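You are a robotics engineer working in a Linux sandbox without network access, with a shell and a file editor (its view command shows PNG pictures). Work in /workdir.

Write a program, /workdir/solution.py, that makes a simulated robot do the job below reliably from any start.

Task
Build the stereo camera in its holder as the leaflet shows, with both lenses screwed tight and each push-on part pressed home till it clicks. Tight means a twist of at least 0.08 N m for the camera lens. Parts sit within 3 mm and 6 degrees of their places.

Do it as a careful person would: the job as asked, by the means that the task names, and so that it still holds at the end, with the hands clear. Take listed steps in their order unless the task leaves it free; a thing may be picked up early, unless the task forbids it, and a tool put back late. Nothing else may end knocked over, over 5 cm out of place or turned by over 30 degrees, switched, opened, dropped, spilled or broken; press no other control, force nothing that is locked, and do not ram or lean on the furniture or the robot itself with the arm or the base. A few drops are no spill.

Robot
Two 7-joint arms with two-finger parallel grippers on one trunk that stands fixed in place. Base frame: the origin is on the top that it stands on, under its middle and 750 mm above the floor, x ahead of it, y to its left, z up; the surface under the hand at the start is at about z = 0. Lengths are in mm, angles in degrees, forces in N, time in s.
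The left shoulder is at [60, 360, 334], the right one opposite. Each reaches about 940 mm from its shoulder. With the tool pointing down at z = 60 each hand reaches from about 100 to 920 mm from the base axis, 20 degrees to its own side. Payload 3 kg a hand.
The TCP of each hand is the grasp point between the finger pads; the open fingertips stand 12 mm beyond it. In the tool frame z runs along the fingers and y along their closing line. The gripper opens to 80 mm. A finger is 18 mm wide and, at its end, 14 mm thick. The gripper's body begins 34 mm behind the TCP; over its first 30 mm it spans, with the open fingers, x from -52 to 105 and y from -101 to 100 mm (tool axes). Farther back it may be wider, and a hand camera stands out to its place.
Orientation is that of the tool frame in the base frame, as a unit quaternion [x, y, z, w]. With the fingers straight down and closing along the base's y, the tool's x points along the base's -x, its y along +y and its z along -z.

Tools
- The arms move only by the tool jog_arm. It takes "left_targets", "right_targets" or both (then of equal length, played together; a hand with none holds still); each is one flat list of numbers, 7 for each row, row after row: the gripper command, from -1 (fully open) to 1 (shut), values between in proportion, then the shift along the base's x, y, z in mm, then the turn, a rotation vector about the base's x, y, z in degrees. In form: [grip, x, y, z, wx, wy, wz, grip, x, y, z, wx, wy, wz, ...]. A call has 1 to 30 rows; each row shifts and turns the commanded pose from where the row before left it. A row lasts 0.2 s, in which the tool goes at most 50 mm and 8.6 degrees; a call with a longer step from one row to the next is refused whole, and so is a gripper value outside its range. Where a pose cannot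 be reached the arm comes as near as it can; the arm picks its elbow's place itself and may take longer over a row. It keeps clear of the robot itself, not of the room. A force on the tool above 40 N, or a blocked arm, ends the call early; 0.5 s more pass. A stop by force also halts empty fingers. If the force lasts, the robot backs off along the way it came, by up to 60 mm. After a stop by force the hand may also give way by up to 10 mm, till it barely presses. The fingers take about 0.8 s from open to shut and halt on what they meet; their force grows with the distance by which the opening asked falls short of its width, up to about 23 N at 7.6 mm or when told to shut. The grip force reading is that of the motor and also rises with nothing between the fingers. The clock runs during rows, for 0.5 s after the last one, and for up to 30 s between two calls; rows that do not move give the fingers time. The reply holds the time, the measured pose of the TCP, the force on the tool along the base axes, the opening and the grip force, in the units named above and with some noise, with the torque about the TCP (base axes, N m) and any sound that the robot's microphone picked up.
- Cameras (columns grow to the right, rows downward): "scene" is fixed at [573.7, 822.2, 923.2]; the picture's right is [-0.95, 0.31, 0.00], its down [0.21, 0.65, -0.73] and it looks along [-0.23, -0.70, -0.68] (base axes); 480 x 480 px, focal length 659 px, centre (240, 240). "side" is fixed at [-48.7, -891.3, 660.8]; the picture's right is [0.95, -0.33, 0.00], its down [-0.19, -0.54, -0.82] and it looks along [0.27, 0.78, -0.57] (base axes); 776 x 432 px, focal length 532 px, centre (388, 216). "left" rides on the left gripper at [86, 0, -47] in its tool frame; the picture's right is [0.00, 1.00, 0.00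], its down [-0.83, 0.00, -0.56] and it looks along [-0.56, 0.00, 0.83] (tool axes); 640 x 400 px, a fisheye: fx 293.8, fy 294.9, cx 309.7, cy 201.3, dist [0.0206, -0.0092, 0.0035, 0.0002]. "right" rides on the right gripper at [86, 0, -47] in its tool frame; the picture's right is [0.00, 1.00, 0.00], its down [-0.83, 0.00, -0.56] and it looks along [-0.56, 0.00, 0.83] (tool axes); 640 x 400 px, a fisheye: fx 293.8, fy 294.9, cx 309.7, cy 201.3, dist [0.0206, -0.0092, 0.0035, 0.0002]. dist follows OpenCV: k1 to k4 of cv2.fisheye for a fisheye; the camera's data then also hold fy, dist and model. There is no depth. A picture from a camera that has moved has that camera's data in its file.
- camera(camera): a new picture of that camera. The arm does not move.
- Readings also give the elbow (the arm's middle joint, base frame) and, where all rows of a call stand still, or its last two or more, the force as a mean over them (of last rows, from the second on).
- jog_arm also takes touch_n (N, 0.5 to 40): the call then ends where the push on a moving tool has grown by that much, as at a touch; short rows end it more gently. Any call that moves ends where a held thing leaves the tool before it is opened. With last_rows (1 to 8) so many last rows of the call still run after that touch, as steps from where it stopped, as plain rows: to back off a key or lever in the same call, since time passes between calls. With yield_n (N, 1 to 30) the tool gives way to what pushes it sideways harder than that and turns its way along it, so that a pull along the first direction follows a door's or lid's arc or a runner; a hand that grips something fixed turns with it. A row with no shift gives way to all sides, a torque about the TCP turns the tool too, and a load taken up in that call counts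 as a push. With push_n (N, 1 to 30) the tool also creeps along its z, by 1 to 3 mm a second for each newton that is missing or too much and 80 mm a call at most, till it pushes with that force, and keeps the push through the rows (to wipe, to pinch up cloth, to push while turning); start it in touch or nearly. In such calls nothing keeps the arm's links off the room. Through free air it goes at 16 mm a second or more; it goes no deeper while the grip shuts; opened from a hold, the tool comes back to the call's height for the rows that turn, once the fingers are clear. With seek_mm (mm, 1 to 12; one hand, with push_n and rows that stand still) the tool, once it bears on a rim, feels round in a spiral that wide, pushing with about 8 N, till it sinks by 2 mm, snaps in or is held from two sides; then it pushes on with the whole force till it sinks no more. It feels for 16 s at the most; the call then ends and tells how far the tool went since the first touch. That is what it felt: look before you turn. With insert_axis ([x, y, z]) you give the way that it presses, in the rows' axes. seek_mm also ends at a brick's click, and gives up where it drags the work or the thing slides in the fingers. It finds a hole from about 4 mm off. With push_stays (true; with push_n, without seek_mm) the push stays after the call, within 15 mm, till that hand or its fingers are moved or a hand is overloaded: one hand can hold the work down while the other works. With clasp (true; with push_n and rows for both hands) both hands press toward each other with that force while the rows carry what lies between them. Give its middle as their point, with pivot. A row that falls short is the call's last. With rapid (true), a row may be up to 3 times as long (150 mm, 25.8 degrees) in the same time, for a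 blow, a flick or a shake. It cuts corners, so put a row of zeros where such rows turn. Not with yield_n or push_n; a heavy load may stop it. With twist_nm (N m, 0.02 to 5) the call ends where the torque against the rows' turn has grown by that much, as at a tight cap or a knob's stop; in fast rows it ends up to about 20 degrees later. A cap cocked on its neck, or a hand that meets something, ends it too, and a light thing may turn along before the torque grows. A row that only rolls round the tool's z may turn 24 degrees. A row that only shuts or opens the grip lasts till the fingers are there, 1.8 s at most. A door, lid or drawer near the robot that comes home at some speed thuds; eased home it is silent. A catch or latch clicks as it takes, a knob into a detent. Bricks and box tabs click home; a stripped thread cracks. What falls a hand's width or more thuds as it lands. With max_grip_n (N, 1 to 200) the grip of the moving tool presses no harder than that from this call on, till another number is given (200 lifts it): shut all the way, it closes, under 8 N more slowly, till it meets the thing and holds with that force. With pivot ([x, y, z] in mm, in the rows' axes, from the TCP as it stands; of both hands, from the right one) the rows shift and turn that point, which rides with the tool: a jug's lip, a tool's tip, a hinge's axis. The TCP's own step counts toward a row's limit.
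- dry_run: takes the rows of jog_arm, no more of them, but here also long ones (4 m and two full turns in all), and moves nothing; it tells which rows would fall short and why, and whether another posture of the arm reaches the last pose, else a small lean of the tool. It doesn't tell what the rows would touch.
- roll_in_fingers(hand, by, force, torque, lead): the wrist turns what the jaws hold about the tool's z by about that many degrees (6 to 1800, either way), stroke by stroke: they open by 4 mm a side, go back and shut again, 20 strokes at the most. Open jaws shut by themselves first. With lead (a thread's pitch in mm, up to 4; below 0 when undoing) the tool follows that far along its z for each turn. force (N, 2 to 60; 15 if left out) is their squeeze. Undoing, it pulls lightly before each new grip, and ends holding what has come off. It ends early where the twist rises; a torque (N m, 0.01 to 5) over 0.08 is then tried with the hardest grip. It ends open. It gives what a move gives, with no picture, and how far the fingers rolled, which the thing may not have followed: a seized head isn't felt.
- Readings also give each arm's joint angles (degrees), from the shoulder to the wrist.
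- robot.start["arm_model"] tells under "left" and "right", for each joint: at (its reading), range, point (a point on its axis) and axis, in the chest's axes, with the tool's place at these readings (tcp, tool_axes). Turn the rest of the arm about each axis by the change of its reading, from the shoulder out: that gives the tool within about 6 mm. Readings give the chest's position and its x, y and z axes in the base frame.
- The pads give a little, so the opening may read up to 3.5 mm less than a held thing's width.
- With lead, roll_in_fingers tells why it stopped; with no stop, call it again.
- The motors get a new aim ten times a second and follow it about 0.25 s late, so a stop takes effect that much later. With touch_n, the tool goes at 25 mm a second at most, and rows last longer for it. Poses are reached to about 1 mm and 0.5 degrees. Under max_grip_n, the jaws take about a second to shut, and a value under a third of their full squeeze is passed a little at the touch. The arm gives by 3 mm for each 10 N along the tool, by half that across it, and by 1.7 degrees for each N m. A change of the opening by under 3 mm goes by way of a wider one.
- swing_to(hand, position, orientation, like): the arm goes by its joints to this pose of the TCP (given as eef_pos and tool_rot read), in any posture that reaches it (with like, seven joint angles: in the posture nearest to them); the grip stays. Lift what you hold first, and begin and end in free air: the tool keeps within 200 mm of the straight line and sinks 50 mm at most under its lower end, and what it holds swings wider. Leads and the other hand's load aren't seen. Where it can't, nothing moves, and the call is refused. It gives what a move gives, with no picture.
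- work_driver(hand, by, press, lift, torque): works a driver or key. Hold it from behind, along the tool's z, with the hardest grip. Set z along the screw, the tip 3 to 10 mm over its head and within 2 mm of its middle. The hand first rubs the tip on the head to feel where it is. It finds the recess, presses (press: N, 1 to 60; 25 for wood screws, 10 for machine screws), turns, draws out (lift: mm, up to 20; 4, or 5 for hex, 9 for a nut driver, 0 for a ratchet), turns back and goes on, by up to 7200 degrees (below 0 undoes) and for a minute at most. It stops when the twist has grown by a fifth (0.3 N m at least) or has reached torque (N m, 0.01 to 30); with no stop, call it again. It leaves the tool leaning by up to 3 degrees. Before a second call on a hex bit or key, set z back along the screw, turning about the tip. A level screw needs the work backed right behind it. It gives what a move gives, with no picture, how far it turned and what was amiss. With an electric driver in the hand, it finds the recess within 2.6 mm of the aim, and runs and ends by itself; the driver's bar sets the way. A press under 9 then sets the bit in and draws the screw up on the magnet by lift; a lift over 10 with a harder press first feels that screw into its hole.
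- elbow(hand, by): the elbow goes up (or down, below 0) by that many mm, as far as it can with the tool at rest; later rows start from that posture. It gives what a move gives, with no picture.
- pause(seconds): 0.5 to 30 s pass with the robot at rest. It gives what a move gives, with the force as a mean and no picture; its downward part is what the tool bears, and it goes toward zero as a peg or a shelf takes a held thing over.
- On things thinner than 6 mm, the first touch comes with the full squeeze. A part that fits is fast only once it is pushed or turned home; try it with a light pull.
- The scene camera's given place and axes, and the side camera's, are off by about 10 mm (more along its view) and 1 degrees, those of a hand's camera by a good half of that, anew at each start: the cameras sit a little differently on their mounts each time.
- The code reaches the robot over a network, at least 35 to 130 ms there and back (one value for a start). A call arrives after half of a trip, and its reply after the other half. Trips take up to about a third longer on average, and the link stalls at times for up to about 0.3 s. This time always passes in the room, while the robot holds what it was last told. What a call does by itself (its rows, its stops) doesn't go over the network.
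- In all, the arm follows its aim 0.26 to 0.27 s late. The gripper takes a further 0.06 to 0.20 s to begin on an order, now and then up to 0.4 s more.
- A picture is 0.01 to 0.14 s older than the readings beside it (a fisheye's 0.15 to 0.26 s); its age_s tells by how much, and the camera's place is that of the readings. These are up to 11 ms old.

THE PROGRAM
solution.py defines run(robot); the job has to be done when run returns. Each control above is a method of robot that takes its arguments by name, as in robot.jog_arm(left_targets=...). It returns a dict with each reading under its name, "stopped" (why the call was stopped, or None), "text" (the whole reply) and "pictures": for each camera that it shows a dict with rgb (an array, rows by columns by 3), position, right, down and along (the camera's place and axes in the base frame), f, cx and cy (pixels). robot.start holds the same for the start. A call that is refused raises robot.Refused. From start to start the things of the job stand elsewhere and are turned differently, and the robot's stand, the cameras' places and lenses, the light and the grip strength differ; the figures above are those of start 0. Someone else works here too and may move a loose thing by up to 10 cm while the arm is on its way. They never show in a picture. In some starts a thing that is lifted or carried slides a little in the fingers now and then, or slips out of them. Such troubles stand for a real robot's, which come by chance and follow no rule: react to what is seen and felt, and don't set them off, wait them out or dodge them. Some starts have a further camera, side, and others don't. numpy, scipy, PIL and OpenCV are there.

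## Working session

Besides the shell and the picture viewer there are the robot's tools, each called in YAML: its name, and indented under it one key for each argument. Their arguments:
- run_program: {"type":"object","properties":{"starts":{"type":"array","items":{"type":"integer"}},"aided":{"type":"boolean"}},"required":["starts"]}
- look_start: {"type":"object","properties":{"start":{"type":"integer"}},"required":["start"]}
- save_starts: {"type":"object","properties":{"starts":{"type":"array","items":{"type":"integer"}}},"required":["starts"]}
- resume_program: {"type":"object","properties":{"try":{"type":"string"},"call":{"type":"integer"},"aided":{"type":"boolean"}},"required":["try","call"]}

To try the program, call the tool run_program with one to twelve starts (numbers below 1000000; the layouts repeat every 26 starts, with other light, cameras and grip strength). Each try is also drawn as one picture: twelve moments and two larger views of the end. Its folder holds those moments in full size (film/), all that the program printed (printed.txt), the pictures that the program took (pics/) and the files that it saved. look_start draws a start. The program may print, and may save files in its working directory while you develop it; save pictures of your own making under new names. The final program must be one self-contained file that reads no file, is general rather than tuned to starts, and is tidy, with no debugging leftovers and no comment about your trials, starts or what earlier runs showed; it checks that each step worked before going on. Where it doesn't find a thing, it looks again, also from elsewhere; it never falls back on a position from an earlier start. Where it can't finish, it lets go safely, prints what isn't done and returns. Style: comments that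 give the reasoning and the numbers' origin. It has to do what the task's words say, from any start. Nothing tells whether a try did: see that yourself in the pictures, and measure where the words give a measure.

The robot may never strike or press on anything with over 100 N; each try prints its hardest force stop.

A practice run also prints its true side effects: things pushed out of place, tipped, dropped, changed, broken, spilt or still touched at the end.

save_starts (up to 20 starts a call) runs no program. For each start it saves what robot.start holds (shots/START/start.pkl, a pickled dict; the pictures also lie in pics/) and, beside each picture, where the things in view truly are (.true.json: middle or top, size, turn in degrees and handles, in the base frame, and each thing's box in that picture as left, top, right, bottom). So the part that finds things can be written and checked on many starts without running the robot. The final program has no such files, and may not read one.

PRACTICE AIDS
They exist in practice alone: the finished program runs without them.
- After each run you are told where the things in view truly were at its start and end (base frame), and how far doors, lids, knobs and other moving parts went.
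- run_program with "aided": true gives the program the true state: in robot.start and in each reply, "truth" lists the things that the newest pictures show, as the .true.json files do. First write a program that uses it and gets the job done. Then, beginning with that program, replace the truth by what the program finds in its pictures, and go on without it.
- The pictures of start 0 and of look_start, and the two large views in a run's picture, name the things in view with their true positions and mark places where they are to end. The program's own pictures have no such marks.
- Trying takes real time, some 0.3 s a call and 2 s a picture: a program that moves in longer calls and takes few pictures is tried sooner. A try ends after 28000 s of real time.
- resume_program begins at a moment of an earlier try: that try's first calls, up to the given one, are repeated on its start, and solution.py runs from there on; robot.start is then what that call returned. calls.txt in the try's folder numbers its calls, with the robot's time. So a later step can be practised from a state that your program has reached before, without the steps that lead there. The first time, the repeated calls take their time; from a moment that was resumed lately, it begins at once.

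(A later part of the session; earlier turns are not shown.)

```bash
cd /workdir && cat src/40_hand.py src/50_bench.py src/60_routes.py
```

```text
# ---------------------------------------------------------------------------------------------
# One arm
# ---------------------------------------------------------------------------------------------

class Trouble(Exception):
    """A step didn't work; the text says what was seen or felt."""


def rows_through(start, poses, command, step):
    """Rows that lead from start through the poses, none longer than `step` mm or the turn that goes with it."""
    rows = []
    for goal in poses:
        move = np.r_[goal[:3, 3] - start[:3, 3], turn_between(start, goal)]
        count = max(1, math.ceil(max(np.linalg.norm(move[:3]), 5.5 * np.linalg.norm(move[3:])) / step))
        rows += [[command, *(move / count)]] * count
        start = goal
    return rows


class Hand:
    def __init__(self, robot, name):
        self.robot, self.name, self.reply = robot, name, robot.start
        self.side = 1 if name == "left" else -1
        self.shoulder = np.array([60.0, 360.0 * self.side, 334.0])
        self.rest_bearing = 17.0                # degrees outward from straight ahead
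        self.mount = CAMERA_IN_TOOL.copy()      # shared with its shots, so calibration corrects them too
        self.command = max(-1.0, 1 - self.opening / 40)
        self.hue = None                         # the table's, to this camera
        self.mishaps = []                       # tool poses at which something went wrong
        self.latched = False                    # whether the part in hand has snapped home, and not popped out since
        self.sprung = False                     # whether another part's catch was heard to let go

    @property
    def tool(self):
        m = np.eye(4)
        m[:3, :3] = Rotation.from_quat(self.reply[self.name + "_tool_rot"]).as_matrix()
        m[:3, 3] = self.reply[self.name + "_eef_pos"]
        return m

    @property
    def opening(self):
        return self.reply[self.name + "_grip_width"]

    @property
    def force(self):
        return np.array(self.reply[self.name + "_contact_force"])

    @property
    def rest(self):
        """High over the leaflets and clear of the other arm."""
        return self.from_polar(320, self.side * self.rest_bearing, 600, 0, 0)

    def polar(self, tool):
        """A tool pose as distance and bearing from the shoulder, height, yaw from that bearing, and tip.
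        The yaw is given within the last joint's range, whose middle is 45 degrees off."""
        x, y = tool[0, 3] - self.shoulder[0], tool[1, 3] - self.shoulder[1]
        bearing = math.degrees(math.atan2(y, x))
        yaw = wrap(yaw_of(tool) - bearing + 45 * self.side) - 45 * self.side
        return np.array([math.hypot(x, y), bearing, tool[2, 3], yaw, math.degrees(math.atan2(tool[2, 0], -tool[2, 2]))])

    def from_polar(self, distance, bearing, z, yaw, tip):
        x, y = self.shoulder[:2] + distance * np.array([math.cos(math.radians(bearing)), math.sin(math.radians(bearing))])
        return tool_down(x, y, z, bearing + yaw, tip)

    def note(self, reply):
        self.reply = reply
        for sound in re.findall(r"snap|click|pop", " ".join(re.findall(r"heard:.*", reply["text"]))):
            self.sprung |= sound == "pop" and not self.latched
            self.latched = sound != "pop"
        if "left the tool" in (reply["stopped"] or ""):
            raise Trouble(f"the part slipped out of the {self.name} hand")
        if "out of reach" in reply["text"] and not reply["stopped"]:
            raise Trouble(f"the {self.name} arm doesn't reach where it has to go")
        return reply["stopped"]

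    def jog(self, rows, **options):
        """Plays the rows; returns why they were stopped, if they were."""
        for first in range(0, len(rows), 30):
            flat = [float(value) for row in rows[first:first + 30] for value in row]
            if self.note(self.robot.jog_arm(**{self.name + "_targets": flat}, **options)):
                break
        return self.reply["stopped"]

    def swing(self, goal, posture):
        """Goes by its joints to a pose, unless it has that posture already; tells whether the robot found a way."""
        if abs(np.subtract(self.reply[self.name + "_joint angles"], posture)).max() > 20:
            try:
                self.note(self.robot.swing_to(hand=self.name, position=goal[:3, 3].tolist(), like=posture,
                                              orientation=Rotation.from_matrix(goal[:3, :3]).as_quat().tolist()))
            except self.robot.Refused:
                return False
        return True

    def still(self, count):
        return [[self.command, 0, 0, 0, 0, 0, 0]] * count

    def follow(self, poses, step=45.0):
        """Goes through free air, and ends at rest: a picture is up to 0.26 s older than its call."""
        if self.jog(rows_through(self.tool, poses, self.command, step) + self.still(1)):
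            raise Trouble(f"the {self.name} hand was stopped on its way: {self.reply['stopped']}")

    def feel_toward(self, goal, force, step=4.0):
        """Goes slowly to a pose near by, unless the push grows by `force` first; tells whether it did."""
        return bool(self.jog(rows_through(self.tool, [goal], self.command, step), touch_n=force))

    def home_in(self, goal, within, degrees=0.7):
        """Friction in the joints leaves a move 1 to 2 mm out; a few corrections take that away."""
        for _ in range(6):
            shift, turn = goal[:3, 3] - self.tool[:3, 3], turn_between(self.tool, goal)
            if math.hypot(*shift[:2]) < within and abs(shift[2]) < 1.0 and np.linalg.norm(turn) < degrees:
                return
            part_way = shifted(self.tool, *(0.8 * shift))
            part_way[:3, :3] = pose(0, 0, 0, *(0.8 * turn))[:3, :3] @ part_way[:3, :3]
            if self.jog(rows_through(self.tool, [part_way], self.command, 10.0)):
                raise Trouble(f"the {self.name} hand met something: {self.reply['stopped']}")
        if apart(goal, self.tool) > 2.5:
            raise Trouble(f"the {self.name} hand doesn't get to its place")

    def seek(self, reach):
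        """Presses down lightly and feels round in a spiral for the hole or peg."""
        self.jog(self.still(10), push_n=8, seek_mm=reach, insert_axis=[0, 0, -1])

    def aim_opening(self, opening):
        """The fingers go to this opening with the next move."""
        self.command = float(np.clip(1 - opening / 40, -1, 1))

    def set_opening(self, opening):
        self.aim_opening(opening)
        self.jog(self.still(1))

    def could_follow(self, way, then=()):
        """Asks the robot, which knows its joints and its own outline, whether every pose is in reach."""
        stride = 1 + len(way) // (31 - len(then))       # a dry run has 30 rows at most
        rows = rows_through(self.tool, [*way[::-stride][::-1], *then], self.command, 4000.0)
        try:
            reply = self.robot.dry_run(**{self.name + "_targets": [float(value) for row in rows for value in row]})
        except self.robot.Refused:
            return False
        return "every row is in reach" in reply["text"]

    def look(self):
        picture = self.robot.camera(camera=self.name)["pictures"][self.name]
        # The camera's stated axes tell the tool's turn with less noise than the readings do.
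        u, _, vt = np.linalg.svd(np.array([picture["right"], picture["down"], picture["along"]]).T)
        tool = self.tool
        tool[:3, :3] = u @ vt @ CAMERA_IN_TOOL[:3, :3].T
        shot = Shot(picture, tool, self.mount, self.opening)
        shot.table = table_tint(shot, self.hue)
        if self.hue is None:
            self.hue = shot.table[1:]
        return shot
# ---------------------------------------------------------------------------------------------
# What stands where, and where a hand has room
# ---------------------------------------------------------------------------------------------

MARGINS = (1.5, 3.0, 5.0, 8.0, 15.0)        # sideways gaps that the relief is tested for
# The robot keeps its hands this far from the axes of its two columns (found with dry runs).
COLUMN_RADIUS = 103.0
COLUMNS = np.array([(60.0, 360.0), (60.0, -360.0)])
POLE = Shape().box(160, 100, 0, 400, x=-25, edges="")       # the camera pole and its clamp, between the arms


def skin(low, high, spacing):
    """Points on the faces of a box."""
    axes = [np.linspace(a, b, 2 + int((b - a) / spacing)) for a, b in zip(low, high)]
    points = np.stack(np.meshgrid(*axes), -1).reshape(-1, 3)
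    return points[((points == low) | (points == high)).any(1)]


# In the tool frame, as measured in side pictures: housing, camera, the block opposite it, and the wrist.
HAND_SKIN = np.vstack([skin((-22, -102, -105), (22, 102, -33.5), 8), skin((70, -16, -90), (96, 16, -50), 8),
                       skin((90, -16, -90), (110, 16, -66), 8), skin((-54, -16, -82), (-22, 16, -45), 8),
                       skin((-42, -42, -290), (42, 42, -105), 14)])
# One finger, from its pad outward: 14 mm thick at the end, slanting away to 30 mm at the housing.
FINGER_SKIN = np.vstack([skin((-9, 0, -7), (9, 14, 12), 4), skin((-10, 8, -16), (10, 21, -9), 4),
                         skin((-10, 14, -31), (10, 30, -18), 5)])


@functools.cache
def hand_points(opening):
    finger = FINGER_SKIN + (0, opening / 2, 0)
    return np.vstack([finger, finger * (1, -1, 1), HAND_SKIN])


@dataclass(eq=False)
class Thing:
    kind: Kind
    place: np.ndarray           # where it is, or was last before it was lifted
    seated: bool = False
    astray: bool = False        # it has fallen or is missing, and may lie any way up
    turned: float = 0.0         # how far a lens has been screwed in
    tight: bool = False
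    held: np.ndarray = None     # its pose in the tool frame, while it is in a hand
    looked: np.ndarray = None   # that pose as the hand's camera makes it out, which is 1 to 2 mm off along its sight
    width: float = 0.0          # the fingers' opening round it

    @property
    def as_supplied(self):
        return not self.seated and not self.astray and abs(self.place[2, 3] - self.kind.stands_at) < 2


class Relief:
    """The height of everything on the table. Hands come from above, so that is all they need to miss."""

    def __init__(self, walls, solids):
        heights = walls.copy()
        for shape, place in solids:
            for corners in shape.hulls():
                corners = carry(place, corners)
                patch = np.zeros_like(heights)
                outline = np.rint(16 * (corners[:, 1::-1] - (PLAN_Y[0, 0], PLAN_X[0, 0])) / CELL).astype(np.int32)
                cv2.fillConvexPoly(patch, cv2.convexHull(outline), corners[:, 2].max(), shift=4)
                heights = np.maximum(heights, patch)
        self.grown = []
        for margin in MARGINS:
            steps = np.arange(-8, 9) * CELL
            self.grown.append(cv2.dilate(heights, (np.hypot(*np.meshgrid(steps, steps)) <= margin).astype(np.uint8)))

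    def room(self, points):
        """The widest margin by which the points miss everything; 0 if they don't."""
        (rows, columns), z = cells(points), points[:, 2] - 1.5
        for margin, heights in zip(MARGINS[::-1], self.grown[::-1]):
            low = z < heights[rows, columns]
            if not low.any():
                return margin
            rows, columns, z = rows[low], columns[low], z[low]
        return 0.0

    def rise(self, points, margin):
        """How far the points must be raised to pass everything by that margin, or by the widest."""
        return (self.grown[np.searchsorted(MARGINS, margin, "right") - 1][cells(points)] - points[:, 2]).max()


def leaflet_walls(shots, cover):
    """Heights for the two leaflet stands behind the parts, which show as broad pale areas. Either is
    270 high, leans away at 26 degrees near the table and keeps 65 mm behind its front edge at the top."""
    off = abs(carry(inverse(cover), np.dstack([PLAN_X, PLAN_Y, 0 * PLAN_X])))
    pale = (plan_view(shots, 0.0)[..., 2] > 0.11) & (PLAN_X > 370) & ((off[..., 0] > 150) | (off[..., 1] > 42))
    pale = cv2.morphologyEx(pale.astype(np.uint8), cv2.MORPH_CLOSE, np.ones((3, 3)))
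    # Only what is broader than any part stays, with the corners that this sieve would round off.
    pale &= cv2.dilate(cv2.morphologyEx(pale, cv2.MORPH_OPEN, np.ones((23, 31))), np.ones((19, 19)))
    # Dark print leaves gaps in the front edge; those under 120 mm are bridged.
    front = minimum_filter1d(grey_opening(np.where(pale, PLAN_X, 620.0).min(0), 60), 7)
    return np.where(PLAN_X > front + 65, 270, np.clip((PLAN_X - front + 1) / 0.49, 0, None)).astype(np.float32)


def rack_under(things):
    """The rack (280 x 40 x 16), placed by the lenses and markers that stand in it."""
    spots = np.array([t.place[:2, 3] for t in things if t.kind.stands_at])
    along = np.linalg.svd(spots - spots.mean(0))[2][0]
    spread = (spots - spots.mean(0)) @ along
    x, y = spots.mean(0) + along * (spread.max() + spread.min()) / 2
    return Shape().box(290, 42, 0, 16, edges=""), pose(x, y, rz=math.degrees(math.atan2(along[1], along[0])))
# ---------------------------------------------------------------------------------------------
# Where an arm can put its hand, and how it gets there
# ---------------------------------------------------------------------------------------------

HEADROOM = 22.0             # over everything; a part can slide that far down in the fingers and still be held

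# Shapes for a way's inner corners: their distance from the shoulder, their swing to the front, their most tip.
BENDS = list(itertools.product(((300, 900), (250, 900), (210, 900), (250, 330)), (0, 12, 25, 45), (90, 25)))


def strain(hand, tool):
    """How awkward a pose is for the arm: 0 if easy, infinite if out of reach.

    From the arm's model: the wrist lies 207 mm behind the TCP and 88 mm off the tool's axis. Upper arm
    and forearm are 327 and 393 mm long, and the elbow's range lets them span 212 to 719 mm. The last
    joint turns from -209 to 119 degrees.
    """
    wrist = tool[:3, 3] - 207 * tool[:3, 2]
    sight = hand.shoulder - wrist
    axial = sight @ tool[:3, 2]
    radial = math.sqrt(max(0.0, sight @ sight - axial ** 2)) - 88
    span, twist = math.hypot(radial, axial), hand.side * hand.polar(tool)[3]
    if not (205 < span < 710 and -200 < twist < 112):
        return math.inf
    cost = max(0, 245 - span) / 10 + max(0, span - 660) / 15 + max(0, twist - 75, -165 - twist) / 15 + abs(twist) / 150
    # A wrist bent backward rolls over, and the forearm's fork then stands out toward the leaflets.
    bend = math.degrees(math.atan2(radial, -axial) - math.acos((393 ** 2 + span ** 2 - 327 ** 2) / (2 * 393 * span))) - 12
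    cost += max(0, -5 - bend) / 5
    if wrist[1] * hand.side < 0:        # across the middle the arm has to pass in front of the camera pole
        cost += max(0, 170 - hand.shoulder[0] + sight[0] * hand.shoulder[1] / sight[1]) / 8
    for mishap in hand.mishaps:
        cost += 4 * math.exp(-(apart(tool, mishap) / 30) ** 2 - (np.linalg.norm(turn_between(tool, mishap)) / 40) ** 2)
    return cost


def crowding(points):
    """The like for a hand, given by the points of its skin, that comes near a column."""
    x, y = points[:, 0] - COLUMNS[0, 0], abs(points[:, 1]) - COLUMNS[0, 1]
    gap = math.sqrt((x * x + y * y).min()) - COLUMN_RADIUS
    return math.inf if gap < -6 else max(0, 15 - gap) / 5 + max(0, -gap)


def route(hand, start, goal, relief, points, bends=BENDS[:1] * 2):
    """Poses from start to goal, round the arm's own column and over everything.
    `points` is the skin of the hand and of its load, in the tool frame."""
    corners = [hand.polar(start), hand.polar(goal)]
    # Near its column an arm can take few poses, so it turns and tips the hand farther out.
    if abs(corners[1] - corners[0])[[1, 3, 4]].max() > 12 or abs(corners[1][2] - corners[0][2]) > 100:
        corners[1:1] = [np.array([np.clip(distance, *ring), bearing - np.clip(bearing / 2, -forward, forward), z, yaw,
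                                  np.clip(tip, -most_tip, most_tip)])
                        for (distance, bearing, z, yaw, tip), (ring, forward, most_tip) in zip(corners, bends)]
    stations, lengths = [corners[0]], [0.0]
    for first, last in zip(corners, corners[1:]):
        length = (abs(last - first) * (1, max(first[0], last[0]) / 57.3, 1, 4, 4)).max()
        count = max(math.ceil(length / 50), len(corners) == 2)
        stations += list(np.linspace(first, last, 1 + count)[1:])
        lengths += list(np.linspace(lengths[-1], lengths[-1] + length, 1 + count)[1:])
    stations, needed = np.array(stations), np.zeros(len(stations))
    for k, share in itertools.product(range(len(stations) - 1), (0.0, 0.25, 0.5, 0.75)):
        tool = hand.from_polar(*stations[k] + share * (stations[k + 1] - stations[k]))
        # A stance may be close beside something tall, so the margin to the sides narrows toward both ends.
        gone = lengths[k] + share * (lengths[k + 1] - lengths[k])
        rise = relief.rise(carry(tool, points), MARGINS[0] + min(gone, lengths[-1] - gone) / 8)
        needed[k:k + 2] = np.maximum(needed[k:k + 2], tool[2, 3] + rise + HEADROOM)
    # One rise and one descent, with no dips between them.
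    z = np.maximum(stations[:, 2], needed)
    stations[:, 2] = np.minimum(np.maximum.accumulate(z), np.maximum.accumulate(z[::-1])[::-1])
    return [hand.from_polar(*s) for s in stations] + [goal]


def low_routes(hand, start, goal, relief, points):
    """Ways for a load, the plainest last. It is better carried round the camera pole and the leaflets than over them."""
    @functools.cache
    def priced(*bends):
        way = route(hand, start, goal, relief, points, bends)
        heights = [tool[2, 3] for tool in way]
        awkward = max(strain(hand, tool) + crowding(carry(tool, points)) for tool in way[1:-1])
        return max(heights) + np.mean(heights) + 4 * min(awkward, 100) + sum(map(BENDS.index, bends)) / 2, way

    plain_cost, plain = priced(BENDS[0], BENDS[0])
    if max(tool[2, 3] for tool in plain) < max(start[2, 3], goal[2, 3]) + 50:
        return [plain]
    # Like bends at both ends first; then each end by itself.
    first = min(BENDS, key=lambda bend: priced(bend, bend)[0])
    last = min(BENDS, key=lambda bend: priced(first, bend)[0])
    found = sorted((priced(bend, last) for bend in BENDS), key=lambda option: option[0])
    return [way for cost, way in found[:3] if cost < plain_cost] + [plain]
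```

```bash
cd /workdir && cat src/70_survey.py
```

```text
# ---------------------------------------------------------------------------------------------
# Looking the bench over
# ---------------------------------------------------------------------------------------------

# The order of search: plain things first, so that they can rule out look-alikes at their places.
SEARCH_ORDER = (PROCESSOR, SENSOR, PROJECTOR, HOOD, SINK, MOUNT, LENS, LAMP, MARKER)
SURE = 0.3                  # real parts reach a quality of 0.4 to 0.9, stray spots 0.25
# TCP places for the left hand, mirrored for the right; a zigzag, so one view shows what the fingers hide in another.
VIEWS = ((330, 470), (440, 280), (330, 90))
MORE_VIEWS = ((440, 520), (340, 280), (430, 30), (220, 60))
VIEW_HEIGHT = 310.0         # over the leaflets
# Yaw and tip of the close views that calibrate a camera; the second set is added if the first isn't enough.
CALIBRATION_ANGLES = (((-65, 0), (0, 30), (65, 0), (0, -10)), ((-40, 25), (40, 25), (85, 15), (-85, 15)))


class Bench:
    """What is known of the table, and the moves that both hands need."""

    def __init__(self, robot):
        self.hands = [Hand(robot, "left"), Hand(robot, "right")]
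        self.holder, self.rack, self.things = None, None, []
        # Until the leaflets have been seen, anything may be as high as they are.
        self.walls = np.full(PLAN_X.shape, 270, np.float32)

    def seats(self, step):
        return [self.holder.place @ pose(x, y, step.z) for x, y in step.seats]

    def empty_seats(self, step):
        return [seat for seat in self.seats(step)
                if not any(t.kind is step.kind and np.linalg.norm((t.place - seat)[:3, 3]) < 8 for t in self.things)]

    def loose(self, *kinds):
        return [t for t in self.things if not t.seated and (t.kind in kinds or not kinds)]

    def relief(self, *without, finished=False):
        """The relief without these things; `finished` adds the camera as it will be."""
        solids = [(t.kind.shape, t.place) for t in [self.holder] + self.things if t and t not in without]
        solids += [(step.kind.shape, seat) for step in STEPS[:-1] if finished for seat in self.seats(step)]
        return Relief(self.walls, solids + [(POLE, pose())] + ([self.rack] if self.rack else []))

    def screens(self, thing):
        """The other things that may hide some of this one."""
        return [(t.kind.shape, t.place) for t in self.things + [self.holder]
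                if t is not thing and t.held is None and apart(t.place, thing.place) < 120 + t.kind.size[0] / 2]

    def way(self, hand, goal, load=None, finder=route):
        points = hand_points(round(max(hand.opening, 40 * (1 - hand.command))))
        if load:
            points = np.vstack([points, carry(load.held, np.vstack([load.kind.shape.points, *load.kind.shape.hulls()]))])
        return finder(hand, hand.tool, goal, self.relief(load), points)

    def travel(self, hand, goal, load=None, then=()):
        """Takes a hand to a pose, after sending the other one out of the way. Where its present posture
        would leave that pose or those in `then` out of reach, it starts afresh from its rest."""
        self.make_way_for(hand)
        for way in self.way(hand, goal, load, low_routes) if load else [self.way(hand, goal)]:
            if not (then or load) or hand.could_follow(way, then):
                return hand.follow(way)
            say('way refused, peak %.0f' % max(t[2, 3] for t in way))  #DBG
        self.park(hand, load)
        hand.follow(self.way(hand, goal, load))

    def park(self, hand, load=None):
        """Takes a hand to its rest, with the elbow on top: work near a column winds the arm up, and it
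        doesn't unwind by itself. The postures are those of the arm's model."""
        if np.linalg.norm((hand.tool - hand.rest)[:3, 3]) > 20:
            hand.follow(self.way(hand, hand.rest, load))
        posture = [-hand.rest_bearing, -38.0, 0.0, 113.0, 0.0, 105.0, 0.0]
        if not hand.swing(hand.rest, posture):
            # With the upper arm upright, the first and third joints unwind against each other on the spot.
            upright = hand.from_polar(554, hand.side * 17, 525, 0, 0)
            hand.follow(self.way(hand, upright, load))
            hand.swing(upright, [-17.0, 0.0, 0.0, 90.0, 0.0, 90.0, 0.0])
            if not hand.swing(hand.rest, posture):
                hand.follow(self.way(hand, hand.rest, load))

    def retreat(self, hand, load=None):
        """Parks a hand whose arm has been stopped or has fallen short, by one way or another."""
        for outward, up in ((0, 40), (60, 100), (-40, 100)):
            try:
                if hand.tool[2, 3] < VIEW_HEIGHT + 100:
                    hand.follow([hand.from_polar(*hand.polar(hand.tool) + (x, 0, up, 0, 0)) for x in (0, outward)], 25)
            except Trouble:
                pass        # as far as it got may be far enough
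            try:
                return self.park(hand, load)
            except Trouble as trouble:
                failure = trouble
        raise failure

    def park_both(self):
        for hand in self.hands:
            self.park(hand)

    def make_way_for(self, hand):
        self.park(self.hands[hand is self.hands[0]])

    def overview(self, views):
        shots = []
        for hand in self.hands:
            for x, y in views:
                hand.aim_opening(4)     # nearly shut fingers hide least
                self.travel(hand, tool_down(x, y * hand.side, VIEW_HEIGHT, 0, 34))     # the camera looks straight down
                shots.append(hand.look())
        return shots

    def vacant(self, *without):
        """The cells where the middle of a loose part could be."""
        taken = self.relief(*without).grown[1] > 17     # the rack is lower than that, and has parts in it
        for x, y in COLUMNS:
            taken |= np.hypot(PLAN_X - x, PLAN_Y - y) < 80
        return ~taken & (PLAN_X > 10)

    def find_big_things(self, shots):
        """Finds the holder, the cover and the leaflets. Each is fitted in one shot, so this works even
        before the cameras are calibrated."""
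        found = finds(shots, HOLDER, (PLAN_X > 100) & (PLAN_X < 520), 2, 1)
        cover = self.find_cover(shots, 1)
        if found and found[0][0] > SURE and cover:
            self.holder, self.walls = Thing(HOLDER, found[0][1]), leaflet_walls(shots, cover.place)
        return self.holder

    def take_stock(self, shots):
        """Finds the small parts that stand as supplied."""
        self.things = [t for t in self.things if not t.as_supplied or t.kind is COVER]
        # Glare can wash a colour out in the steepest view, so what is missing is then sought in each view alone.
        for coloured in [shots] + [[shot] for shot in shots]:
            for kind in SEARCH_ORDER:
                count = self.missing().count(kind)
                for quality, place in finds(shots, kind, self.vacant(), count + 3, coloured=coloured) if count else ():
                    crowded = any(apart(place, t.place) < 0.45 * (kind.size[1] + t.kind.size[1]) for t in self.things)
                    if count and quality > SURE + 0.1 * (coloured is not shots) and not crowded:
                        self.things.append(Thing(kind, place))
                        count -= 1

    def missing(self):
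        return [step.kind for step in STEPS for _ in range(len(step.seats) - sum(t.kind is step.kind for t in self.things))]

    def find_cover(self, shots, views):
        self.things = [t for t in self.things if not t.as_supplied or t.kind is not COVER]
        if not any(t.kind is COVER for t in self.things):
            found = finds(shots, COVER, (PLAN_X > 100) & (PLAN_X < 520), 2, views)
            self.things += [Thing(COVER, place) for quality, place in found[:1] if quality > SURE]
        return next((t for t in self.things if t.kind is COVER), None)

    def find_loose_parts(self, shots):
        known = self.things
        for more in ((), MORE_VIEWS):
            shots = shots + self.overview(more)
            self.find_cover(shots, 3)
            self.take_stock(shots)
            missing = self.missing()
            if not missing:
                return
            self.things = known
        raise Trouble("not to be seen: " + ", ".join(kind.name for kind in missing))

    def calibrate(self, hand, far_shots):
        """Looks at the holder with the hand turned and tipped several ways, and so finds the camera's seat.
        Returns the holder's place."""
        relief, points = self.relief(), hand_points(4)
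        shots = [min(far_shots, key=lambda shot: apart(shot.camera, self.holder.place))]
        self.make_way_for(hand)
        for angles in CALIBRATION_ANGLES:
            for yaw, tip in angles:
                views = []
                for along in range(-140, 141, 20):
                    distance, bearing = hand.polar(self.holder.place @ pose(x=along))[:2]
                    tool = hand.from_polar(distance, bearing, 130, yaw, tip)
                    skin_there = carry(tool, points)
                    if relief.room(skin_there) == MARGINS[-1]:
                        views.append((strain(hand, tool) + crowding(skin_there) + abs(along) / 100, along, tool))
                for cost, _, tool in sorted(views)[:6]:
                    if cost < math.inf and hand.could_follow(route(hand, hand.tool, tool, relief, points)):
                        try:
                            self.travel(hand, tool)
                            shots.append(hand.look())
                            break
                        except Trouble:
                            self.retreat(hand)
            holder = calibrate_on_holder(shots, self.holder.place)
            if holder is not None:
                return holder
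        raise Trouble(f"the {hand.name} camera's pictures of the holder don't agree")

    def get_bearings(self, shots):
        """Finds the holder exactly, and calibrates both cameras on it."""
        if not self.find_big_things(shots) and not self.find_big_things(shots + self.overview(MORE_VIEWS)):
            raise Trouble("the holder and the cover aren't both to be seen")
        # A shoulder bulges out across its arm's direction. Where the other hand has to work beside it,
        # the arm rests pointing sideways, so that the bulge is out of the way.
        for hand in self.hands:
            if hand.polar(self.holder.place)[0] < 300:
                hand.rest_bearing = 90.0
        holders = [self.calibrate(hand, [s for s in shots if s.mount is hand.mount]) for hand in self.hands[::-1]]
        if apart(*holders) > 3:
            raise Trouble("the two hands see the holder at different places")
        self.holder.place = pose(*np.mean(holders, axis=0)[:2, 3], rz=np.mean([yaw_of(place) for place in holders]))

    def survey(self):
        for hand in self.hands:     # straight up first: a hand may start beside a leaflet
            hand.follow([shifted(hand.tool, z=max(0.0, 380 - hand.tool[2, 3]))])
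        shots = self.overview(VIEWS)
        if not self.rack:
            self.get_bearings(shots)
        self.find_loose_parts(shots)
        if not self.rack:
            self.walls, self.rack = leaflet_walls(shots, self.loose(COVER)[0].place), rack_under(self.things)
```

```bash
cd /workdir && cat src/75_plan.py
```

```text
# ---------------------------------------------------------------------------------------------
# Choosing a hand and a grasp for each part
# ---------------------------------------------------------------------------------------------

TIPS = (0, 15, -15, 30, -30, 40, 48, 55)    # a tipped hand reaches places near a column; beyond these it meets the table
HOVER = 45.0                # a part is looked at from this far above its grasp
PICK_GAPS, RELEASE_GAPS = (16, 8), (10, 6)  # by how much the fingers are wider than the part; the wider if there is room
ROOM_COST = dict(zip(MARGINS, (5.0, 2.0, 0.8, 0.3, 0.0)))
EASY, AWKWARD = 3.0, 7.0    # costs of a leg: below the first nothing better is sought, above the second a detour is
DETOUR = 5.0                # the cost of putting a part down on its way


@dataclass(frozen=True, eq=False)
class Grasp:
    cost: float
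    tool: np.ndarray        # the tool's pose in the part's frame
    width: float            # of the part, between the fingers
    hold: tuple             # grasps with the same hold differ only by a turn of a round part
    askew: bool             # not square to the part's sides: good enough only to take it out of a corner


@functools.cache
def grasps(kind):
    found, half = [], np.divide(kind.size, 2)
    shifts = (0, 20, -20, 40, -40) if kind is COVER else (0, 4, -4) if kind is MARKER else (0, 8, -8)
    for tip, shift, yaw in itertools.product(TIPS, shifts, range(-180, 180, 90 if kind is COVER else 15)):
        skew = 0 if kind.round else abs(wrap(yaw, 90))
        width = kind.size[abs(wrap(yaw, 180)) < 45] / math.cos(math.radians(skew)) + 18 * math.tan(math.radians(skew))
        # A finger's lowest corner is 12 beyond the TCP and 9 to its side; it stays 2.5 above the part's underside.
        corner = 12 * math.cos(math.radians(tip)) + 9 * math.sin(math.radians(abs(tip)))
        usual = max(kind.grip, 2.5 + corner)
        for height in (usual, kind.shallow + corner) if width < 64 and skew < 40 else ():
            tool = pose(rz=0 if kind.round else yaw) @ tool_down(shift, 0, height, 0, tip)
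            if not (abs(carry(shifted(tool, z=-half[2]), HAND_SKIN)) < half + 2).all(1).any():
                cost = (tip / 30) ** 2 + 1.5 * abs(shift) / shifts[1] + 1.2 * (height > usual) + skew / 5
                found.append(Grasp(cost, pose(rz=yaw if kind.round else 0) @ tool, width,
                                   (tip, shift, height, kind.round or yaw), skew > 0))
    return found


@dataclass(eq=False)
class Stance:
    """A way for one hand to stand around a part that rests at `place`."""
    cost: float
    hand: Hand
    place: np.ndarray
    grasp: Grasp
    opening: float
    reachable: bool = None

    @property
    def tool(self):
        return self.place @ self.grasp.tool

    @property
    def leeway(self):
        """Down to the stance, 3 mm round it and up again: what the arm must be able to do there."""
        return [shifted(self.tool, *shift) for shift in ((3, 0, 0), (0, 3, 0), (-3, 0, 0), (0, -3, 0), (0, 0, HOVER))]


def stances(hands, relief, choice, place, gaps, hover=HOVER):
    """Those grasps that have room and are within reach, both at the part and `hover` above it; cheapest first."""
    found = []
    for grasp in choice:
        tool = place @ grasp.tool
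        strains = {hand: max(strain(hand, tool), strain(hand, shifted(tool, z=hover))) for hand in hands}
        for gap in gaps if min(strains.values()) < math.inf else ():
            points = carry(tool, hand_points(grasp.width + gap))
            room = relief.room(points) if grasp.width + gap < 80 else 0
            if room:
                cost = grasp.cost + crowding(points) + ROOM_COST[room] + (gaps[0] - gap) / 8
                found += [Stance(cost + more, hand, place, grasp, grasp.width + gap)
                          for hand, more in strains.items() if cost + more < math.inf]
            if room >= MARGINS[2]:
                break
    return sorted(found, key=lambda stance: stance.cost)


def legs(picks, puts):
    """(cost, pick, put) for each way to carry a part without a new grasp, cheapest first."""
    by_hold = {}
    for put in puts:
        by_hold.setdefault((put.hand, put.grasp.hold), []).append(put)
    return sorted(((pick.cost + put.cost, pick, put) for pick in picks
                   for put in by_hold.get((pick.hand, pick.grasp.hold), ())), key=lambda leg: leg[0])


def spare_places(kind, relief, keep_clear, count=12):
    """Places on the bare table, in easy reach of both arms if there are such, where a part can wait."""
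    clear = cv2.distanceTransform((relief.grown[0] == 0).astype(np.uint8), cv2.DIST_L2, 5) * CELL - kind.size[1] / 2
    score = np.where((clear > 12) & (PLAN_X > 90) & (abs(PLAN_Y) < 380), np.minimum(clear, 50), -np.inf)
    for x, y in COLUMNS:
        distance = np.hypot(PLAN_X - x, PLAN_Y - y)
        score -= np.where(distance < 150, np.inf, np.maximum(0, 320 - distance) / 4 + np.maximum(0, distance - 680) / 4)
    for place in keep_clear:
        score[around(place, 170)] = -np.inf
    places = []
    while len(places) < count and score.max() > -np.inf:
        at = np.unravel_index(score.argmax(), score.shape)
        places.append(pose(PLAN_X[at], PLAN_Y[at]))
        score[around(places[-1], 55)] = -np.inf
    return places


class Planner:
    """A plan is (cost, pick, put) or, by way of a spare place, (cost, pick, put, pick, put)."""
    NO_PLAN = (math.inf,)

    def __init__(self, bench):
        self.bench = bench

    def picks(self, thing, choice, *without, finished=False):
        relief = self.bench.relief(thing, *without, finished=finished)
        found = stances(self.bench.hands, relief, choice, thing.place, PICK_GAPS)
        top = shifted(thing.place, z=thing.kind.size[2])[:3, 3]
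        for stance in found:        # a tall neighbour may hide the part from the hovering camera
            sight = np.linspace(top, (shifted(stance.tool, z=HOVER) @ CAMERA_IN_TOOL)[:3, 3], 30)
            stance.cost += 3 * (relief.room(sight) == 0)
        return sorted(found, key=lambda stance: stance.cost)

    def puts(self, kind, choice, seat):
        square = [grasp for grasp in choice if not grasp.askew]
        return stances(self.bench.hands, self.bench.relief(), square, seat, RELEASE_GAPS, STEP_OF[kind].entry + HEADROOM)

    def reachable(self, stance):
        """My own model of the arm is rough near its limits, so the robot has the last word."""
        if stance.reachable is None:
            self.bench.park_both()
            stance.reachable = stance.hand.could_follow(self.bench.way(stance.hand, shifted(stance.tool, z=HOVER)), stance.leeway)
        return stance.reachable

    def first_reachable(self, plans):
        return next((plan for plan in plans if all(self.reachable(stance) for stance in plan[1:])), self.NO_PLAN)

    def best_holds(self, found, count=5):
        """The cheapest reachable stances, one for each hold."""
        best = {}
        for stance in found[:150]:
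            if len(best) < count and (stance.hand, stance.grasp.hold) not in best and self.reachable(stance):
                best[stance.hand, stance.grasp.hold] = stance
        return list(best.values())

    def detour(self, thing, picks, puts, keep_clear=(), finished=False):
        kind, relief, plans = thing.kind, self.bench.relief(thing, finished=finished), []
        picks, puts = self.best_holds(picks), self.best_holds(puts)
        if not picks or not puts:
            return self.NO_PLAN
        holds = {stance.grasp.hold for stance in picks + puts}
        choice = [grasp for grasp in grasps(kind) if grasp.hold in holds]
        if kind is MARKER:      # it can't stand on its stem, but it can wait in another of the cover's holes
            places = [seat for seat in self.bench.empty_seats(STEP_OF[kind]) if apart(seat, puts[0].place) > 1]
        else:
            places = [spot @ pose(rz=yaw_of(puts[0].place) + turn) for spot in spare_places(kind, relief, keep_clear)
                      for turn in ((0,) if kind.round else (0, 30, -30, 60, -60))]
            places = [place for place in places if relief.room(carry(shifted(place, z=2), kind.shape.points)) >= MARGINS[3]]
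        for place in places:
            there = stances(self.bench.hands, relief, choice, place, PICK_GAPS[:1])
            plans += [(a[0] + b[0] + DETOUR, *a[1:], *b[1:]) for a in legs(picks, there)[:8] for b in legs(there, puts)[:8]]
        return self.first_reachable(sorted(plans, key=lambda plan: plan[0]))

    def aside(self, thing, keep_clear=()):
        """A plan that takes a part to a spare place, from where it can be fitted when its turn comes."""
        kind = thing.kind
        puts = self.puts(kind, grasps(kind), self.bench.seats(STEP_OF[kind])[0])
        return self.detour(thing, self.picks(thing, grasps(kind)), puts, keep_clear, finished=True)

    def unblock(self, thing):
        """A loose neighbour that leaves no room for the hand at this part, and the plan that takes it away."""
        near = sorted((t for t in self.bench.loose() if t is not thing and not t.kind.stands_at
                       and apart(t.place, thing.place) < 150 + t.kind.size[0] / 2), key=lambda t: apart(t.place, thing.place))
        for group in [group for count in (1, 2, 3) for group in itertools.combinations(near[:4], count)]:
            if self.best_holds(self.picks(thing, grasps(thing.kind), *group), 1):
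                for blocker in group:
                    plan = self.aside(blocker, [thing.place])
                    if plan is not self.NO_PLAN:
                        return blocker, plan
        return thing, self.NO_PLAN

    def room_ahead(self):
        """A move that frees a part which the camera, once it has grown, would shut in; None if none is needed."""
        for thing in self.bench.loose(LAMP, HOOD):
            if not self.best_holds(self.picks(thing, grasps(thing.kind), *self.bench.loose(), finished=True), 1):
                mover, plan = thing, self.aside(thing)
                if plan is self.NO_PLAN:
                    mover, plan = self.unblock(thing)
                if plan is not self.NO_PLAN:
                    return mover, plan
        return None

    def next_move(self, kind, seats):
        """The part that is to move next, so that one of these seats gets filled, and its plan."""
        for choice in ([grasp for grasp in grasps(kind) if grasp.cost <= 1], grasps(kind)):
            # The hardest seat first, while its neighbours are still empty.
            puts = max((self.puts(kind, choice, seat) for seat in seats), key=lambda found: found[0].cost if found else math.inf)
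            picks = {thing: self.picks(thing, choice) for thing in self.bench.loose(kind)}
            plan = self.first_reachable(legs([pick for found in picks.values() for pick in found], puts))
            if plan[0] < EASY:
                break
        if plan[0] > (1000 if kind is LENS else AWKWARD):       # a lens stands none too well on its thread
            plan = min([plan] + [self.detour(thing, found, puts) for thing, found in picks.items()], key=lambda p: p[0])
        if plan is not self.NO_PLAN:
            return next(thing for thing in picks if thing.place is plan[1].place), plan
        for thing, found in picks.items():
            if not self.best_holds(found, 1):
                blocker, plan = self.unblock(thing)
                if plan is not self.NO_PLAN:
                    return blocker, plan
        raise Trouble(f"no hand can bring the {kind.name} to its seat")

    def screwing_stance(self, lens):
        """An upright stance at the lens, and the widest stroke (clockwise from it) that the arm can make."""
        upright = [grasp for grasp in grasps(LENS) if grasp.cost == 0]
        found = stances(self.bench.hands, self.bench.relief(lens), upright, lens.place, (16,))
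        costs = {(stance.hand, round(stance.hand.polar(stance.tool)[3])): stance.cost for stance in found}
        self.bench.park_both()
        for stroke in (120, 90, 60, 30):
            options = []
            for stance in found:
                hand, yaw = stance.hand, round(stance.hand.polar(stance.tool)[3])
                options.append((max(costs.get((hand, yaw - turn), math.inf) for turn in range(0, stroke + 1, 15)), stance))
            for cost, stance in sorted(options, key=lambda option: option[0]):
                turned = [stance.tool @ pose(rz=turn) for turn in (0, -8, stroke / 2, stroke + 8, stroke / 2, 0)]
                if cost < math.inf and stance.hand.could_follow(self.bench.way(stance.hand, shifted(stance.tool, z=HOVER)), turned):
                    return stance, stroke
        raise Trouble("no hand can turn the camera lens")
```

```bash
cd /workdir && cat src/80_job.py
```

```text
# ---------------------------------------------------------------------------------------------
# Handling the parts
# ---------------------------------------------------------------------------------------------

SEEN = 0.4                  # the share of its edges that a part shows at least, if it is where it is sought
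PRESSES = (6, 10, 14, 20)   # N; catches take at about 6 N, and parts begin to slide in the fingers at 23 N
PITCH, THREAD = 1.0, 1080.0 # the lens goes in by 1 mm a turn, for three turns
TWIST = 0.14                # N m; well over the 0.08 asked for, well under what a fine thread bears
# Where a marker's stem is tried, in mm from the aim; its hole takes it from about 1 mm off.
PROBES = [(radius * math.cos(angle), radius * math.sin(angle)) for radius, count in ((0, 1), (1.2, 6), (2.4, 10))
          for angle in np.arange(count) * 2 * math.pi / count]
MOST_MOVES, MOST_TROUBLES = 100, 12     # the job has 20 moves, and up to twice as many with detours


def fit_in_hand(shot, kind, guess, freedom=2.0):
    """A held part's pose in the tool frame, and the share of its edges that fit. It can slide in the pads' plane."""
    def slid(u):
        return pose(u[0], u[1], u[2], ry=u[3]) @ guess

    found, share, _ = fit([Sighting(shot, kind.shape)], lambda u: [inverse(shot.mount) @ slid(u)],
                          [freedom, 0.3, freedom, 1.5 * freedom])
    return slid(found), share


def probe(hand, goal, entry):
    """Sets a stem down at one spot after another till it sinks. Dragged over the rim, it would tilt in the fingers."""
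    for x, y in PROBES:
        hand.follow([shifted(hand.tool, z=goal[2, 3] + entry + 3 - hand.tool[2, 3])], 10)
        hand.home_in(shifted(goal, x, y, entry + 3), 0.5)
        hand.feel_toward(shifted(hand.tool, z=-8), 5, 2.0)
        if hand.tool[2, 3] - goal[2, 3] < entry - 3:
            say('PROBE in at', x, y)  #DBG
            return
    raise Trouble("a tracking marker doesn't find its hole")


def lower(hand, goal, kind, entry):
    """Lowers the held part till the tool is at `goal`; `entry` above that it meets its pins, peg or hole.
    Returns how far above the goal it stays."""
    def gap():
        return hand.tool[2, 3] - goal[2, 3]

    hand.home_in(shifted(goal, z=entry + 12), 1.0, 0.3 if kind is COVER else 0.7)
    # Each stage of the descent makes good the sideways error that the one before has left.
    for height in (entry + 7, entry + 3):
        hand.feel_toward(shifted(goal, z=height), 5)
    if kind is MARKER:
        probe(hand, goal, entry)
    stalls = 0
    while gap() > 2 and stalls < 4 and not hand.latched:
        before = gap()
        guided = math.hypot(*hand.force[:2]) > 2.5 or stalls or kind is MARKER      # then the hole knows best
        aim = shifted(hand.tool, z=-before) if guided else goal
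        if hand.feel_toward(shifted(aim, z=max(before - 14, -2)), 5, 3.0) and before - gap() < 1:
            stalls += 1
            if stalls == 2 and gap() > 2 and entry and kind is not MARKER and not hand.latched:
                hand.seek(4)
                hand.jog([[hand.command, 0, 0, 0, *turn_between(hand.tool, goal)]])      # that may have tilted the tool
    say('sunk gap %.2f' % gap(), 'off', (hand.tool - goal)[:2, 3], 'stalls', stalls)  #DBG
    return gap()


def press_home(hand, forces=PRESSES):
    """Presses harder and harder till the catch is heard, and no more: further pressing can spring it."""
    for force in forces:
        if not hand.latched:
            hand.feel_toward(shifted(hand.tool, z=-8), force, 1.5)
    return hand.latched


class Builder:
    def __init__(self, robot):
        self.bench, self.refused = Bench(robot), robot.Refused
        self.planner = Planner(self.bench)
        self.pick = None        # the stance from which the last part was taken
        self.stance = None      # the stance that a hand is in, or on its way to

    def locate(self, shot, thing):
        """Where the picture shows a part that should be near its place, and the share of its edges that fit."""
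        for turn in (0,) if thing.kind.round else (0, 20, -20):     # it may have turned as it was set down
            place, share = settle([shot], thing.kind, thing.place @ pose(rz=turn), 8, self.bench.screens(thing))
            say('locate', thing.kind.name, place[:2, 3], 'moved', place[:2, 3] - thing.place[:2, 3], 'yaw %.1f share %.2f' % (yaw_of(place), share))  #DBG
            if not turn or share > best[1]:
                best = place, share
            if share > 0.7:
                break
        return best

    def pick_up(self, thing, stance):
        """Shuts the fingers on a part. Returns False if it isn't quite where the stance was chosen for."""
        hand, kind, place = stance.hand, thing.kind, stance.place
        self.pick = self.stance = stance
        hand.aim_opening(stance.opening)
        self.bench.travel(hand, shifted(stance.tool, z=HOVER), then=stance.leeway)
        if not thing.astray and not thing.seated:
            thing.place, share = self.locate(hand.look(), thing)
            off = apart(thing.place, place)
            if share < (SEEN if off < 4 else 0.6):
                thing.place, thing.astray = place, not thing.as_supplied
                raise Trouble(f"the {kind.name} is no longer where it was")
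            if off > 4 or abs(wrap(yaw_of(thing.place) - yaw_of(place))) > 6:
                return False
            # This look and the earlier ones are about equally good, and err in different ways.
            thing.place = place = shifted(thing.place, *(place - thing.place)[:3, 3] * 0.5 * (off < 3))
        goal = place @ stance.grasp.tool
        if hand.feel_toward(shifted(goal, z=25), 6, 5) or hand.feel_toward(shifted(goal, z=0.5), 6, 5):
            raise Trouble(f"the fingers met something on their way down to the {kind.name}")
        hand.home_in(goal, 1.0)
        hand.set_opening(0)
        # The pads give by up to 3.5 mm, and a part taken askew may turn square.
        if not -4.5 - 16 * stance.grasp.askew < hand.opening - stance.grasp.width < 2.0:
            hand.set_opening(stance.opening)
            raise Trouble(f"the fingers didn't close on the {kind.name}")
        # Across the fingers it is they that set the part, more exactly than a picture tells.
        planned = inverse(stance.grasp.tool)
        thing.held = shifted(planned, *(inverse(hand.tool) @ place - planned)[:3, 3] * (1, 0, 1))
        thing.looked, share = fit_in_hand(hand.look(), kind, thing.held)
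        say('bias', (thing.looked @ inverse(thing.held))[:3, 3], turn_between(thing.held, thing.looked), 'share %.2f' % share)  #DBG
        thing.width, hand.latched = hand.opening, False
        return True

    def check_load(self, hand, thing, shot):
        """Sees how the part sits in the fingers now: it may have slid."""
        if hand.opening < thing.width - 5:
            raise Trouble(f"the {thing.kind.name} is no longer between the fingers")
        down = -hand.tool[2, :3]
        slides = np.array([pose(*(sunk * down + aside * np.cross(down, (0, 1, 0))), ry=pitch)
                           for sunk in range(25) for aside in range(-4, 5) for pitch in (-8, 0, 8)])
        scores = Sighting(shot, thing.kind.shape).search(inverse(shot.mount) @ thing.looked,
                                                         inverse(thing.looked) @ slides @ thing.looked, 1.0)
        looked, share = fit_in_hand(shot, thing.kind, slides[scores.argmax()] @ thing.looked)
        sunk, unmoved = (looked - thing.looked)[:3, 3] @ down, fit_in_hand(shot, thing.kind, thing.looked, 0.05)[1]
        say('load', (looked - thing.looked)[:3, 3], turn_between(thing.looked, looked), 'sunk %.1f share %.2f unmoved %.2f' % (sunk, share, unmoved))  #DBG
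        # Another background alone shifts a small part's fit by up to 2 mm; a slide is larger, and goes downward.
        if share > unmoved + 0.25 and (sunk > 2.4 or thing.kind is COVER):
            say('SLID', sunk)  #DBG
            thing.held, thing.looked = looked @ inverse(thing.looked) @ thing.held, looked

    def refit(self, shot, thing):
        """How the camera's body, which has some play in its holder, is shifted from where it was thought to be."""
        body = next((t for t in self.bench.things if t.kind is COVER and t.seated), self.bench.holder)
        sighting = Sighting(shot, body.kind.shape, self.bench.screens(body) + [(thing.kind.shape, shot.tool @ thing.held)])
        found, share, errors = fit([sighting], lambda u: [inverse(shot.camera) @ body.place @ pose(u[0], u[1], u[2], rz=u[3])],
                                   [0.7, 0.7, 0.3, 0.2], (3.0, 2.0, 1.5))
        say('refit', body.kind.name, found, 'share %.2f' % share, errors)  #DBG
        return body.place @ pose(found[0], found[1], rz=found[3]) @ inverse(body.place) if share > SEEN else np.eye(4)

    def aim(self, thing, put):
        """The tool's pose for a stance, made good for how the part sits in the fingers."""
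        return put.tool @ inverse(thing.held @ self.pick.grasp.tool)

    def let_go(self, thing, opening):
        hand = self.pick.hand
        thing.held, hand.latched = None, False      # from now on a pop is news
        hand.set_opening(opening)
        hand.follow([shifted(hand.tool, z=HOVER)], 25)

    def fit_in(self, thing, put):
        hand, kind, step = put.hand, thing.kind, STEP_OF[thing.kind]
        self.bench.travel(hand, shifted(self.aim(thing, put), z=step.entry + HEADROOM), thing, put.leeway)
        shot = hand.look()
        self.check_load(hand, thing, shot)
        shift = self.refit(shot, thing)
        goal = shift @ self.aim(thing, put)
        if lower(hand, goal, kind, step.entry) > 1.5 and kind is not LENS and not step.clicks:
            hand.feel_toward(shifted(hand.tool, z=-8), PRESSES[2], 1.5)
        if step.clicks and not press_home(hand):
            raise Trouble(f"the {kind.name} doesn't click")
        gap = hand.tool[2, 3] - goal[2, 3]
        say('clicks', int(hand.latched))  #DBG
        if gap > 3 and not hand.latched:
            raise Trouble(f"the {kind.name} stays {gap:.0f} mm above its seat")
        thing.place, thing.seated, thing.astray = shift @ put.place, True, False
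        self.let_go(thing, put.opening)
        shot = hand.look()
        found, share, errors = fit([Sighting(shot, kind.shape, self.bench.screens(thing))],
                                   lambda u: [inverse(shot.camera) @ thing.place @ pose(*u)], [0.4, 0.4, 3, 2, 2, 2])
        say('SEATED', kind.name, 'gap %.2f' % gap, found, 'share %.2f' % share, errors)  #DBG
        if share < 0.5 or abs(found[2]) > 3.5 or math.hypot(found[3], found[4]) > 5:
            thing.seated, thing.astray = False, True
            raise Trouble(f"the {kind.name} doesn't look seated")

    def put_down(self, thing, put):
        goal = self.aim(thing, put)
        self.bench.travel(put.hand, shifted(goal, z=HEADROOM), thing, put.leeway)
        lower(put.hand, goal, thing.kind, 0)
        thing.place, thing.astray = put.place, put.place[2, 2] < 0.9
        self.let_go(thing, put.opening)

    def carry_out(self, thing, plan):
        """Carries out the first leg of a plan."""
        say('PLAN', thing.kind.name, thing.place[:2, 3], ' > '.join(map(fmt, plan[1:])), plan[2].place[:2, 3])  #DBG
        if self.pick_up(thing, plan[1]):
            self.stance = put = plan[2]
            if any(np.allclose(put.place, seat) for seat in self.bench.seats(STEP_OF[thing.kind])):
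                self.fit_in(thing, put)
                thing.seated = len(plan) == 3
            else:
                self.put_down(thing, put)

    def screw_tight(self, lens):
        stance, stroke = self.planner.screwing_stance(lens)
        hand, stops, self.stance = stance.hand, 0, stance
        say('SCREW', fmt(stance), stroke)  #DBG

        def roll(by):
            hand.aim_opening(stance.opening)
            hand.follow([stance.tool @ pose(rz=max(0, -by))])
            hand.home_in(stance.tool @ pose(rz=max(0, -by)), 0.8)
            hand.note(hand.robot.roll_in_fingers(hand=hand.name, by=by, force=15, torque=TWIST, lead=math.copysign(PITCH, by)))
            lens.turned += math.copysign(float(re.search(r"fingers rolled: -?([\d.]+)", hand.reply["text"])[1]), by)
            return "twist" in hand.reply["text"]

        hand.aim_opening(stance.opening)
        self.bench.travel(hand, shifted(stance.tool, z=HOVER))
        if hand.feel_toward(shifted(stance.tool, z=0.5), 6, 5):
            raise Trouble("the fingers met something on their way down to the camera lens")
        while stops < 2 and lens.turned < 1.6 * THREAD:     # the second stop shows that the first wasn't a jolt
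            stops = stops + 1 if roll(stroke) else 0
        say('SCREWED', lens.turned, stops)  #DBG
        lens.tight, turned = stops == 2 and lens.turned > 0.8 * THREAD, lens.turned
        while stops == 2 and not lens.tight and lens.turned > -60 and not roll(-stroke):
            pass        # a thread that binds early has started crooked, and is undone
        hand.aim_opening(stance.opening)
        hand.follow([shifted(hand.tool, z=HOVER)], 25)
        if not lens.tight:
            lens.turned, lens.seated = 0.0, False       # it will be lifted and set in afresh
            raise Trouble(f"a camera lens isn't tight after {turned:.0f} degrees")
        lens.place = shifted(lens.place, z=-PITCH * THREAD / 360)

    def mend_catch(self):
        """A catch may have let go. Presses the parts that can be reached, newest first, till one snaps."""
        for step in STEPS[::-1]:
            for thing in [t for t in self.bench.things if t.kind is step.kind and t.seated and step.clicks]:
                square = [grasp for grasp in grasps(thing.kind) if not grasp.askew]
                for pick in self.planner.best_holds(self.planner.picks(thing, square), 1):
                    self.pick_up(thing, pick)
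                    snapped = press_home(pick.hand, PRESSES[:2])
                    self.let_go(thing, pick.opening)
                    if snapped:
                        return

    def next_move(self):
        """Does what is to be done next; tells whether there was anything."""
        bench, planner = self.bench, self.planner
        strays = [t for t in bench.things if t.astray]
        slack = [t for t in bench.things if t.kind is LENS and t.seated and not t.tight]
        step = next((step for step in STEPS if bench.empty_seats(step)), None)
        if any(hand.sprung for hand in bench.hands):
            for hand in bench.hands:
                hand.sprung = False
            self.mend_catch()
        elif strays:
            raise Trouble("stray")
        elif slack:
            self.screw_tight(slack[0])
        elif step:
            seats = bench.empty_seats(step)
            self.carry_out(*(step.kind is LENS and len(seats) == 2 and planner.room_ahead() or planner.next_move(step.kind, seats)))
        else:
            bench.park_both()
        return bool(strays or slack or step) or any(hand.sprung for hand in bench.hands)

    def put_back(self, thing):
        """Takes the held part back to where it came from, or else sets it down where it is."""
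        hand, step = self.pick.hand, STEP_OF[thing.kind]
        goal = self.aim(thing, self.pick)
        try:
            if apart(goal, hand.tool) > 3:
                hand.follow([shifted(hand.tool, z=step.entry + HEADROOM)], 10)       # straight off its pins
                self.bench.retreat(hand, thing)
                self.bench.travel(hand, shifted(goal, z=HOVER), thing)
                lower(hand, goal, thing.kind, 0 if thing.astray or not thing.kind.stands_at else 10)
        except Trouble:
            thing.astray = True
        hand.feel_toward(shifted(hand.tool, z=-hand.tool[2, 3]), 4)
        if thing.astray:
            thing.place = hand.tool @ thing.held
        self.let_go(thing, self.pick.opening)

    def free_hands(self):
        for thing in [t for t in self.bench.things if t.held is not None]:
            hand = self.pick.hand
            if hand.opening < thing.width - 5:
                thing.place, thing.held, thing.astray, self.stance = hand.tool @ thing.held, None, True, None
            else:
                self.put_back(thing)
        for hand in self.bench.hands:
            self.bench.retreat(hand)

    def build(self):
        """Works till all is done. After any trouble it frees the hands and looks the bench over again."""
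        troubles, in_doubt = 0, True
        for _ in range(MOST_MOVES):
            try:
                if in_doubt and troubles:
                    self.free_hands()
                    if self.stance:
                        self.stance.hand.mishaps.append(self.stance.tool)
                self.stance = None
                if in_doubt:
                    self.bench.survey()
                in_doubt = False
                if not self.next_move():
                    return
            except (Trouble, self.refused) as trouble:
                print(f"Trouble: {trouble}.")
                say('TROUBLE', trouble)  #DBG
                troubles, in_doubt = troubles + 1, True
                if troubles > MOST_TROUBLES:
                    break
        self.give_up()

    def give_up(self):
        try:
            self.free_hands()
        except (Trouble, self.refused) as trouble:
            print(f"The hands aren't both at rest: {trouble}.")
        for step in STEPS:
            done = sum(t.kind is step.kind and t.seated and (t.tight or t.kind is not LENS) for t in self.bench.things)
            if done < len(step.seats):
                print(f"Not done: {step.kind.name} ({done} of {len(step.seats)} fitted).")
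        say('GAVE UP')  #DBG
```

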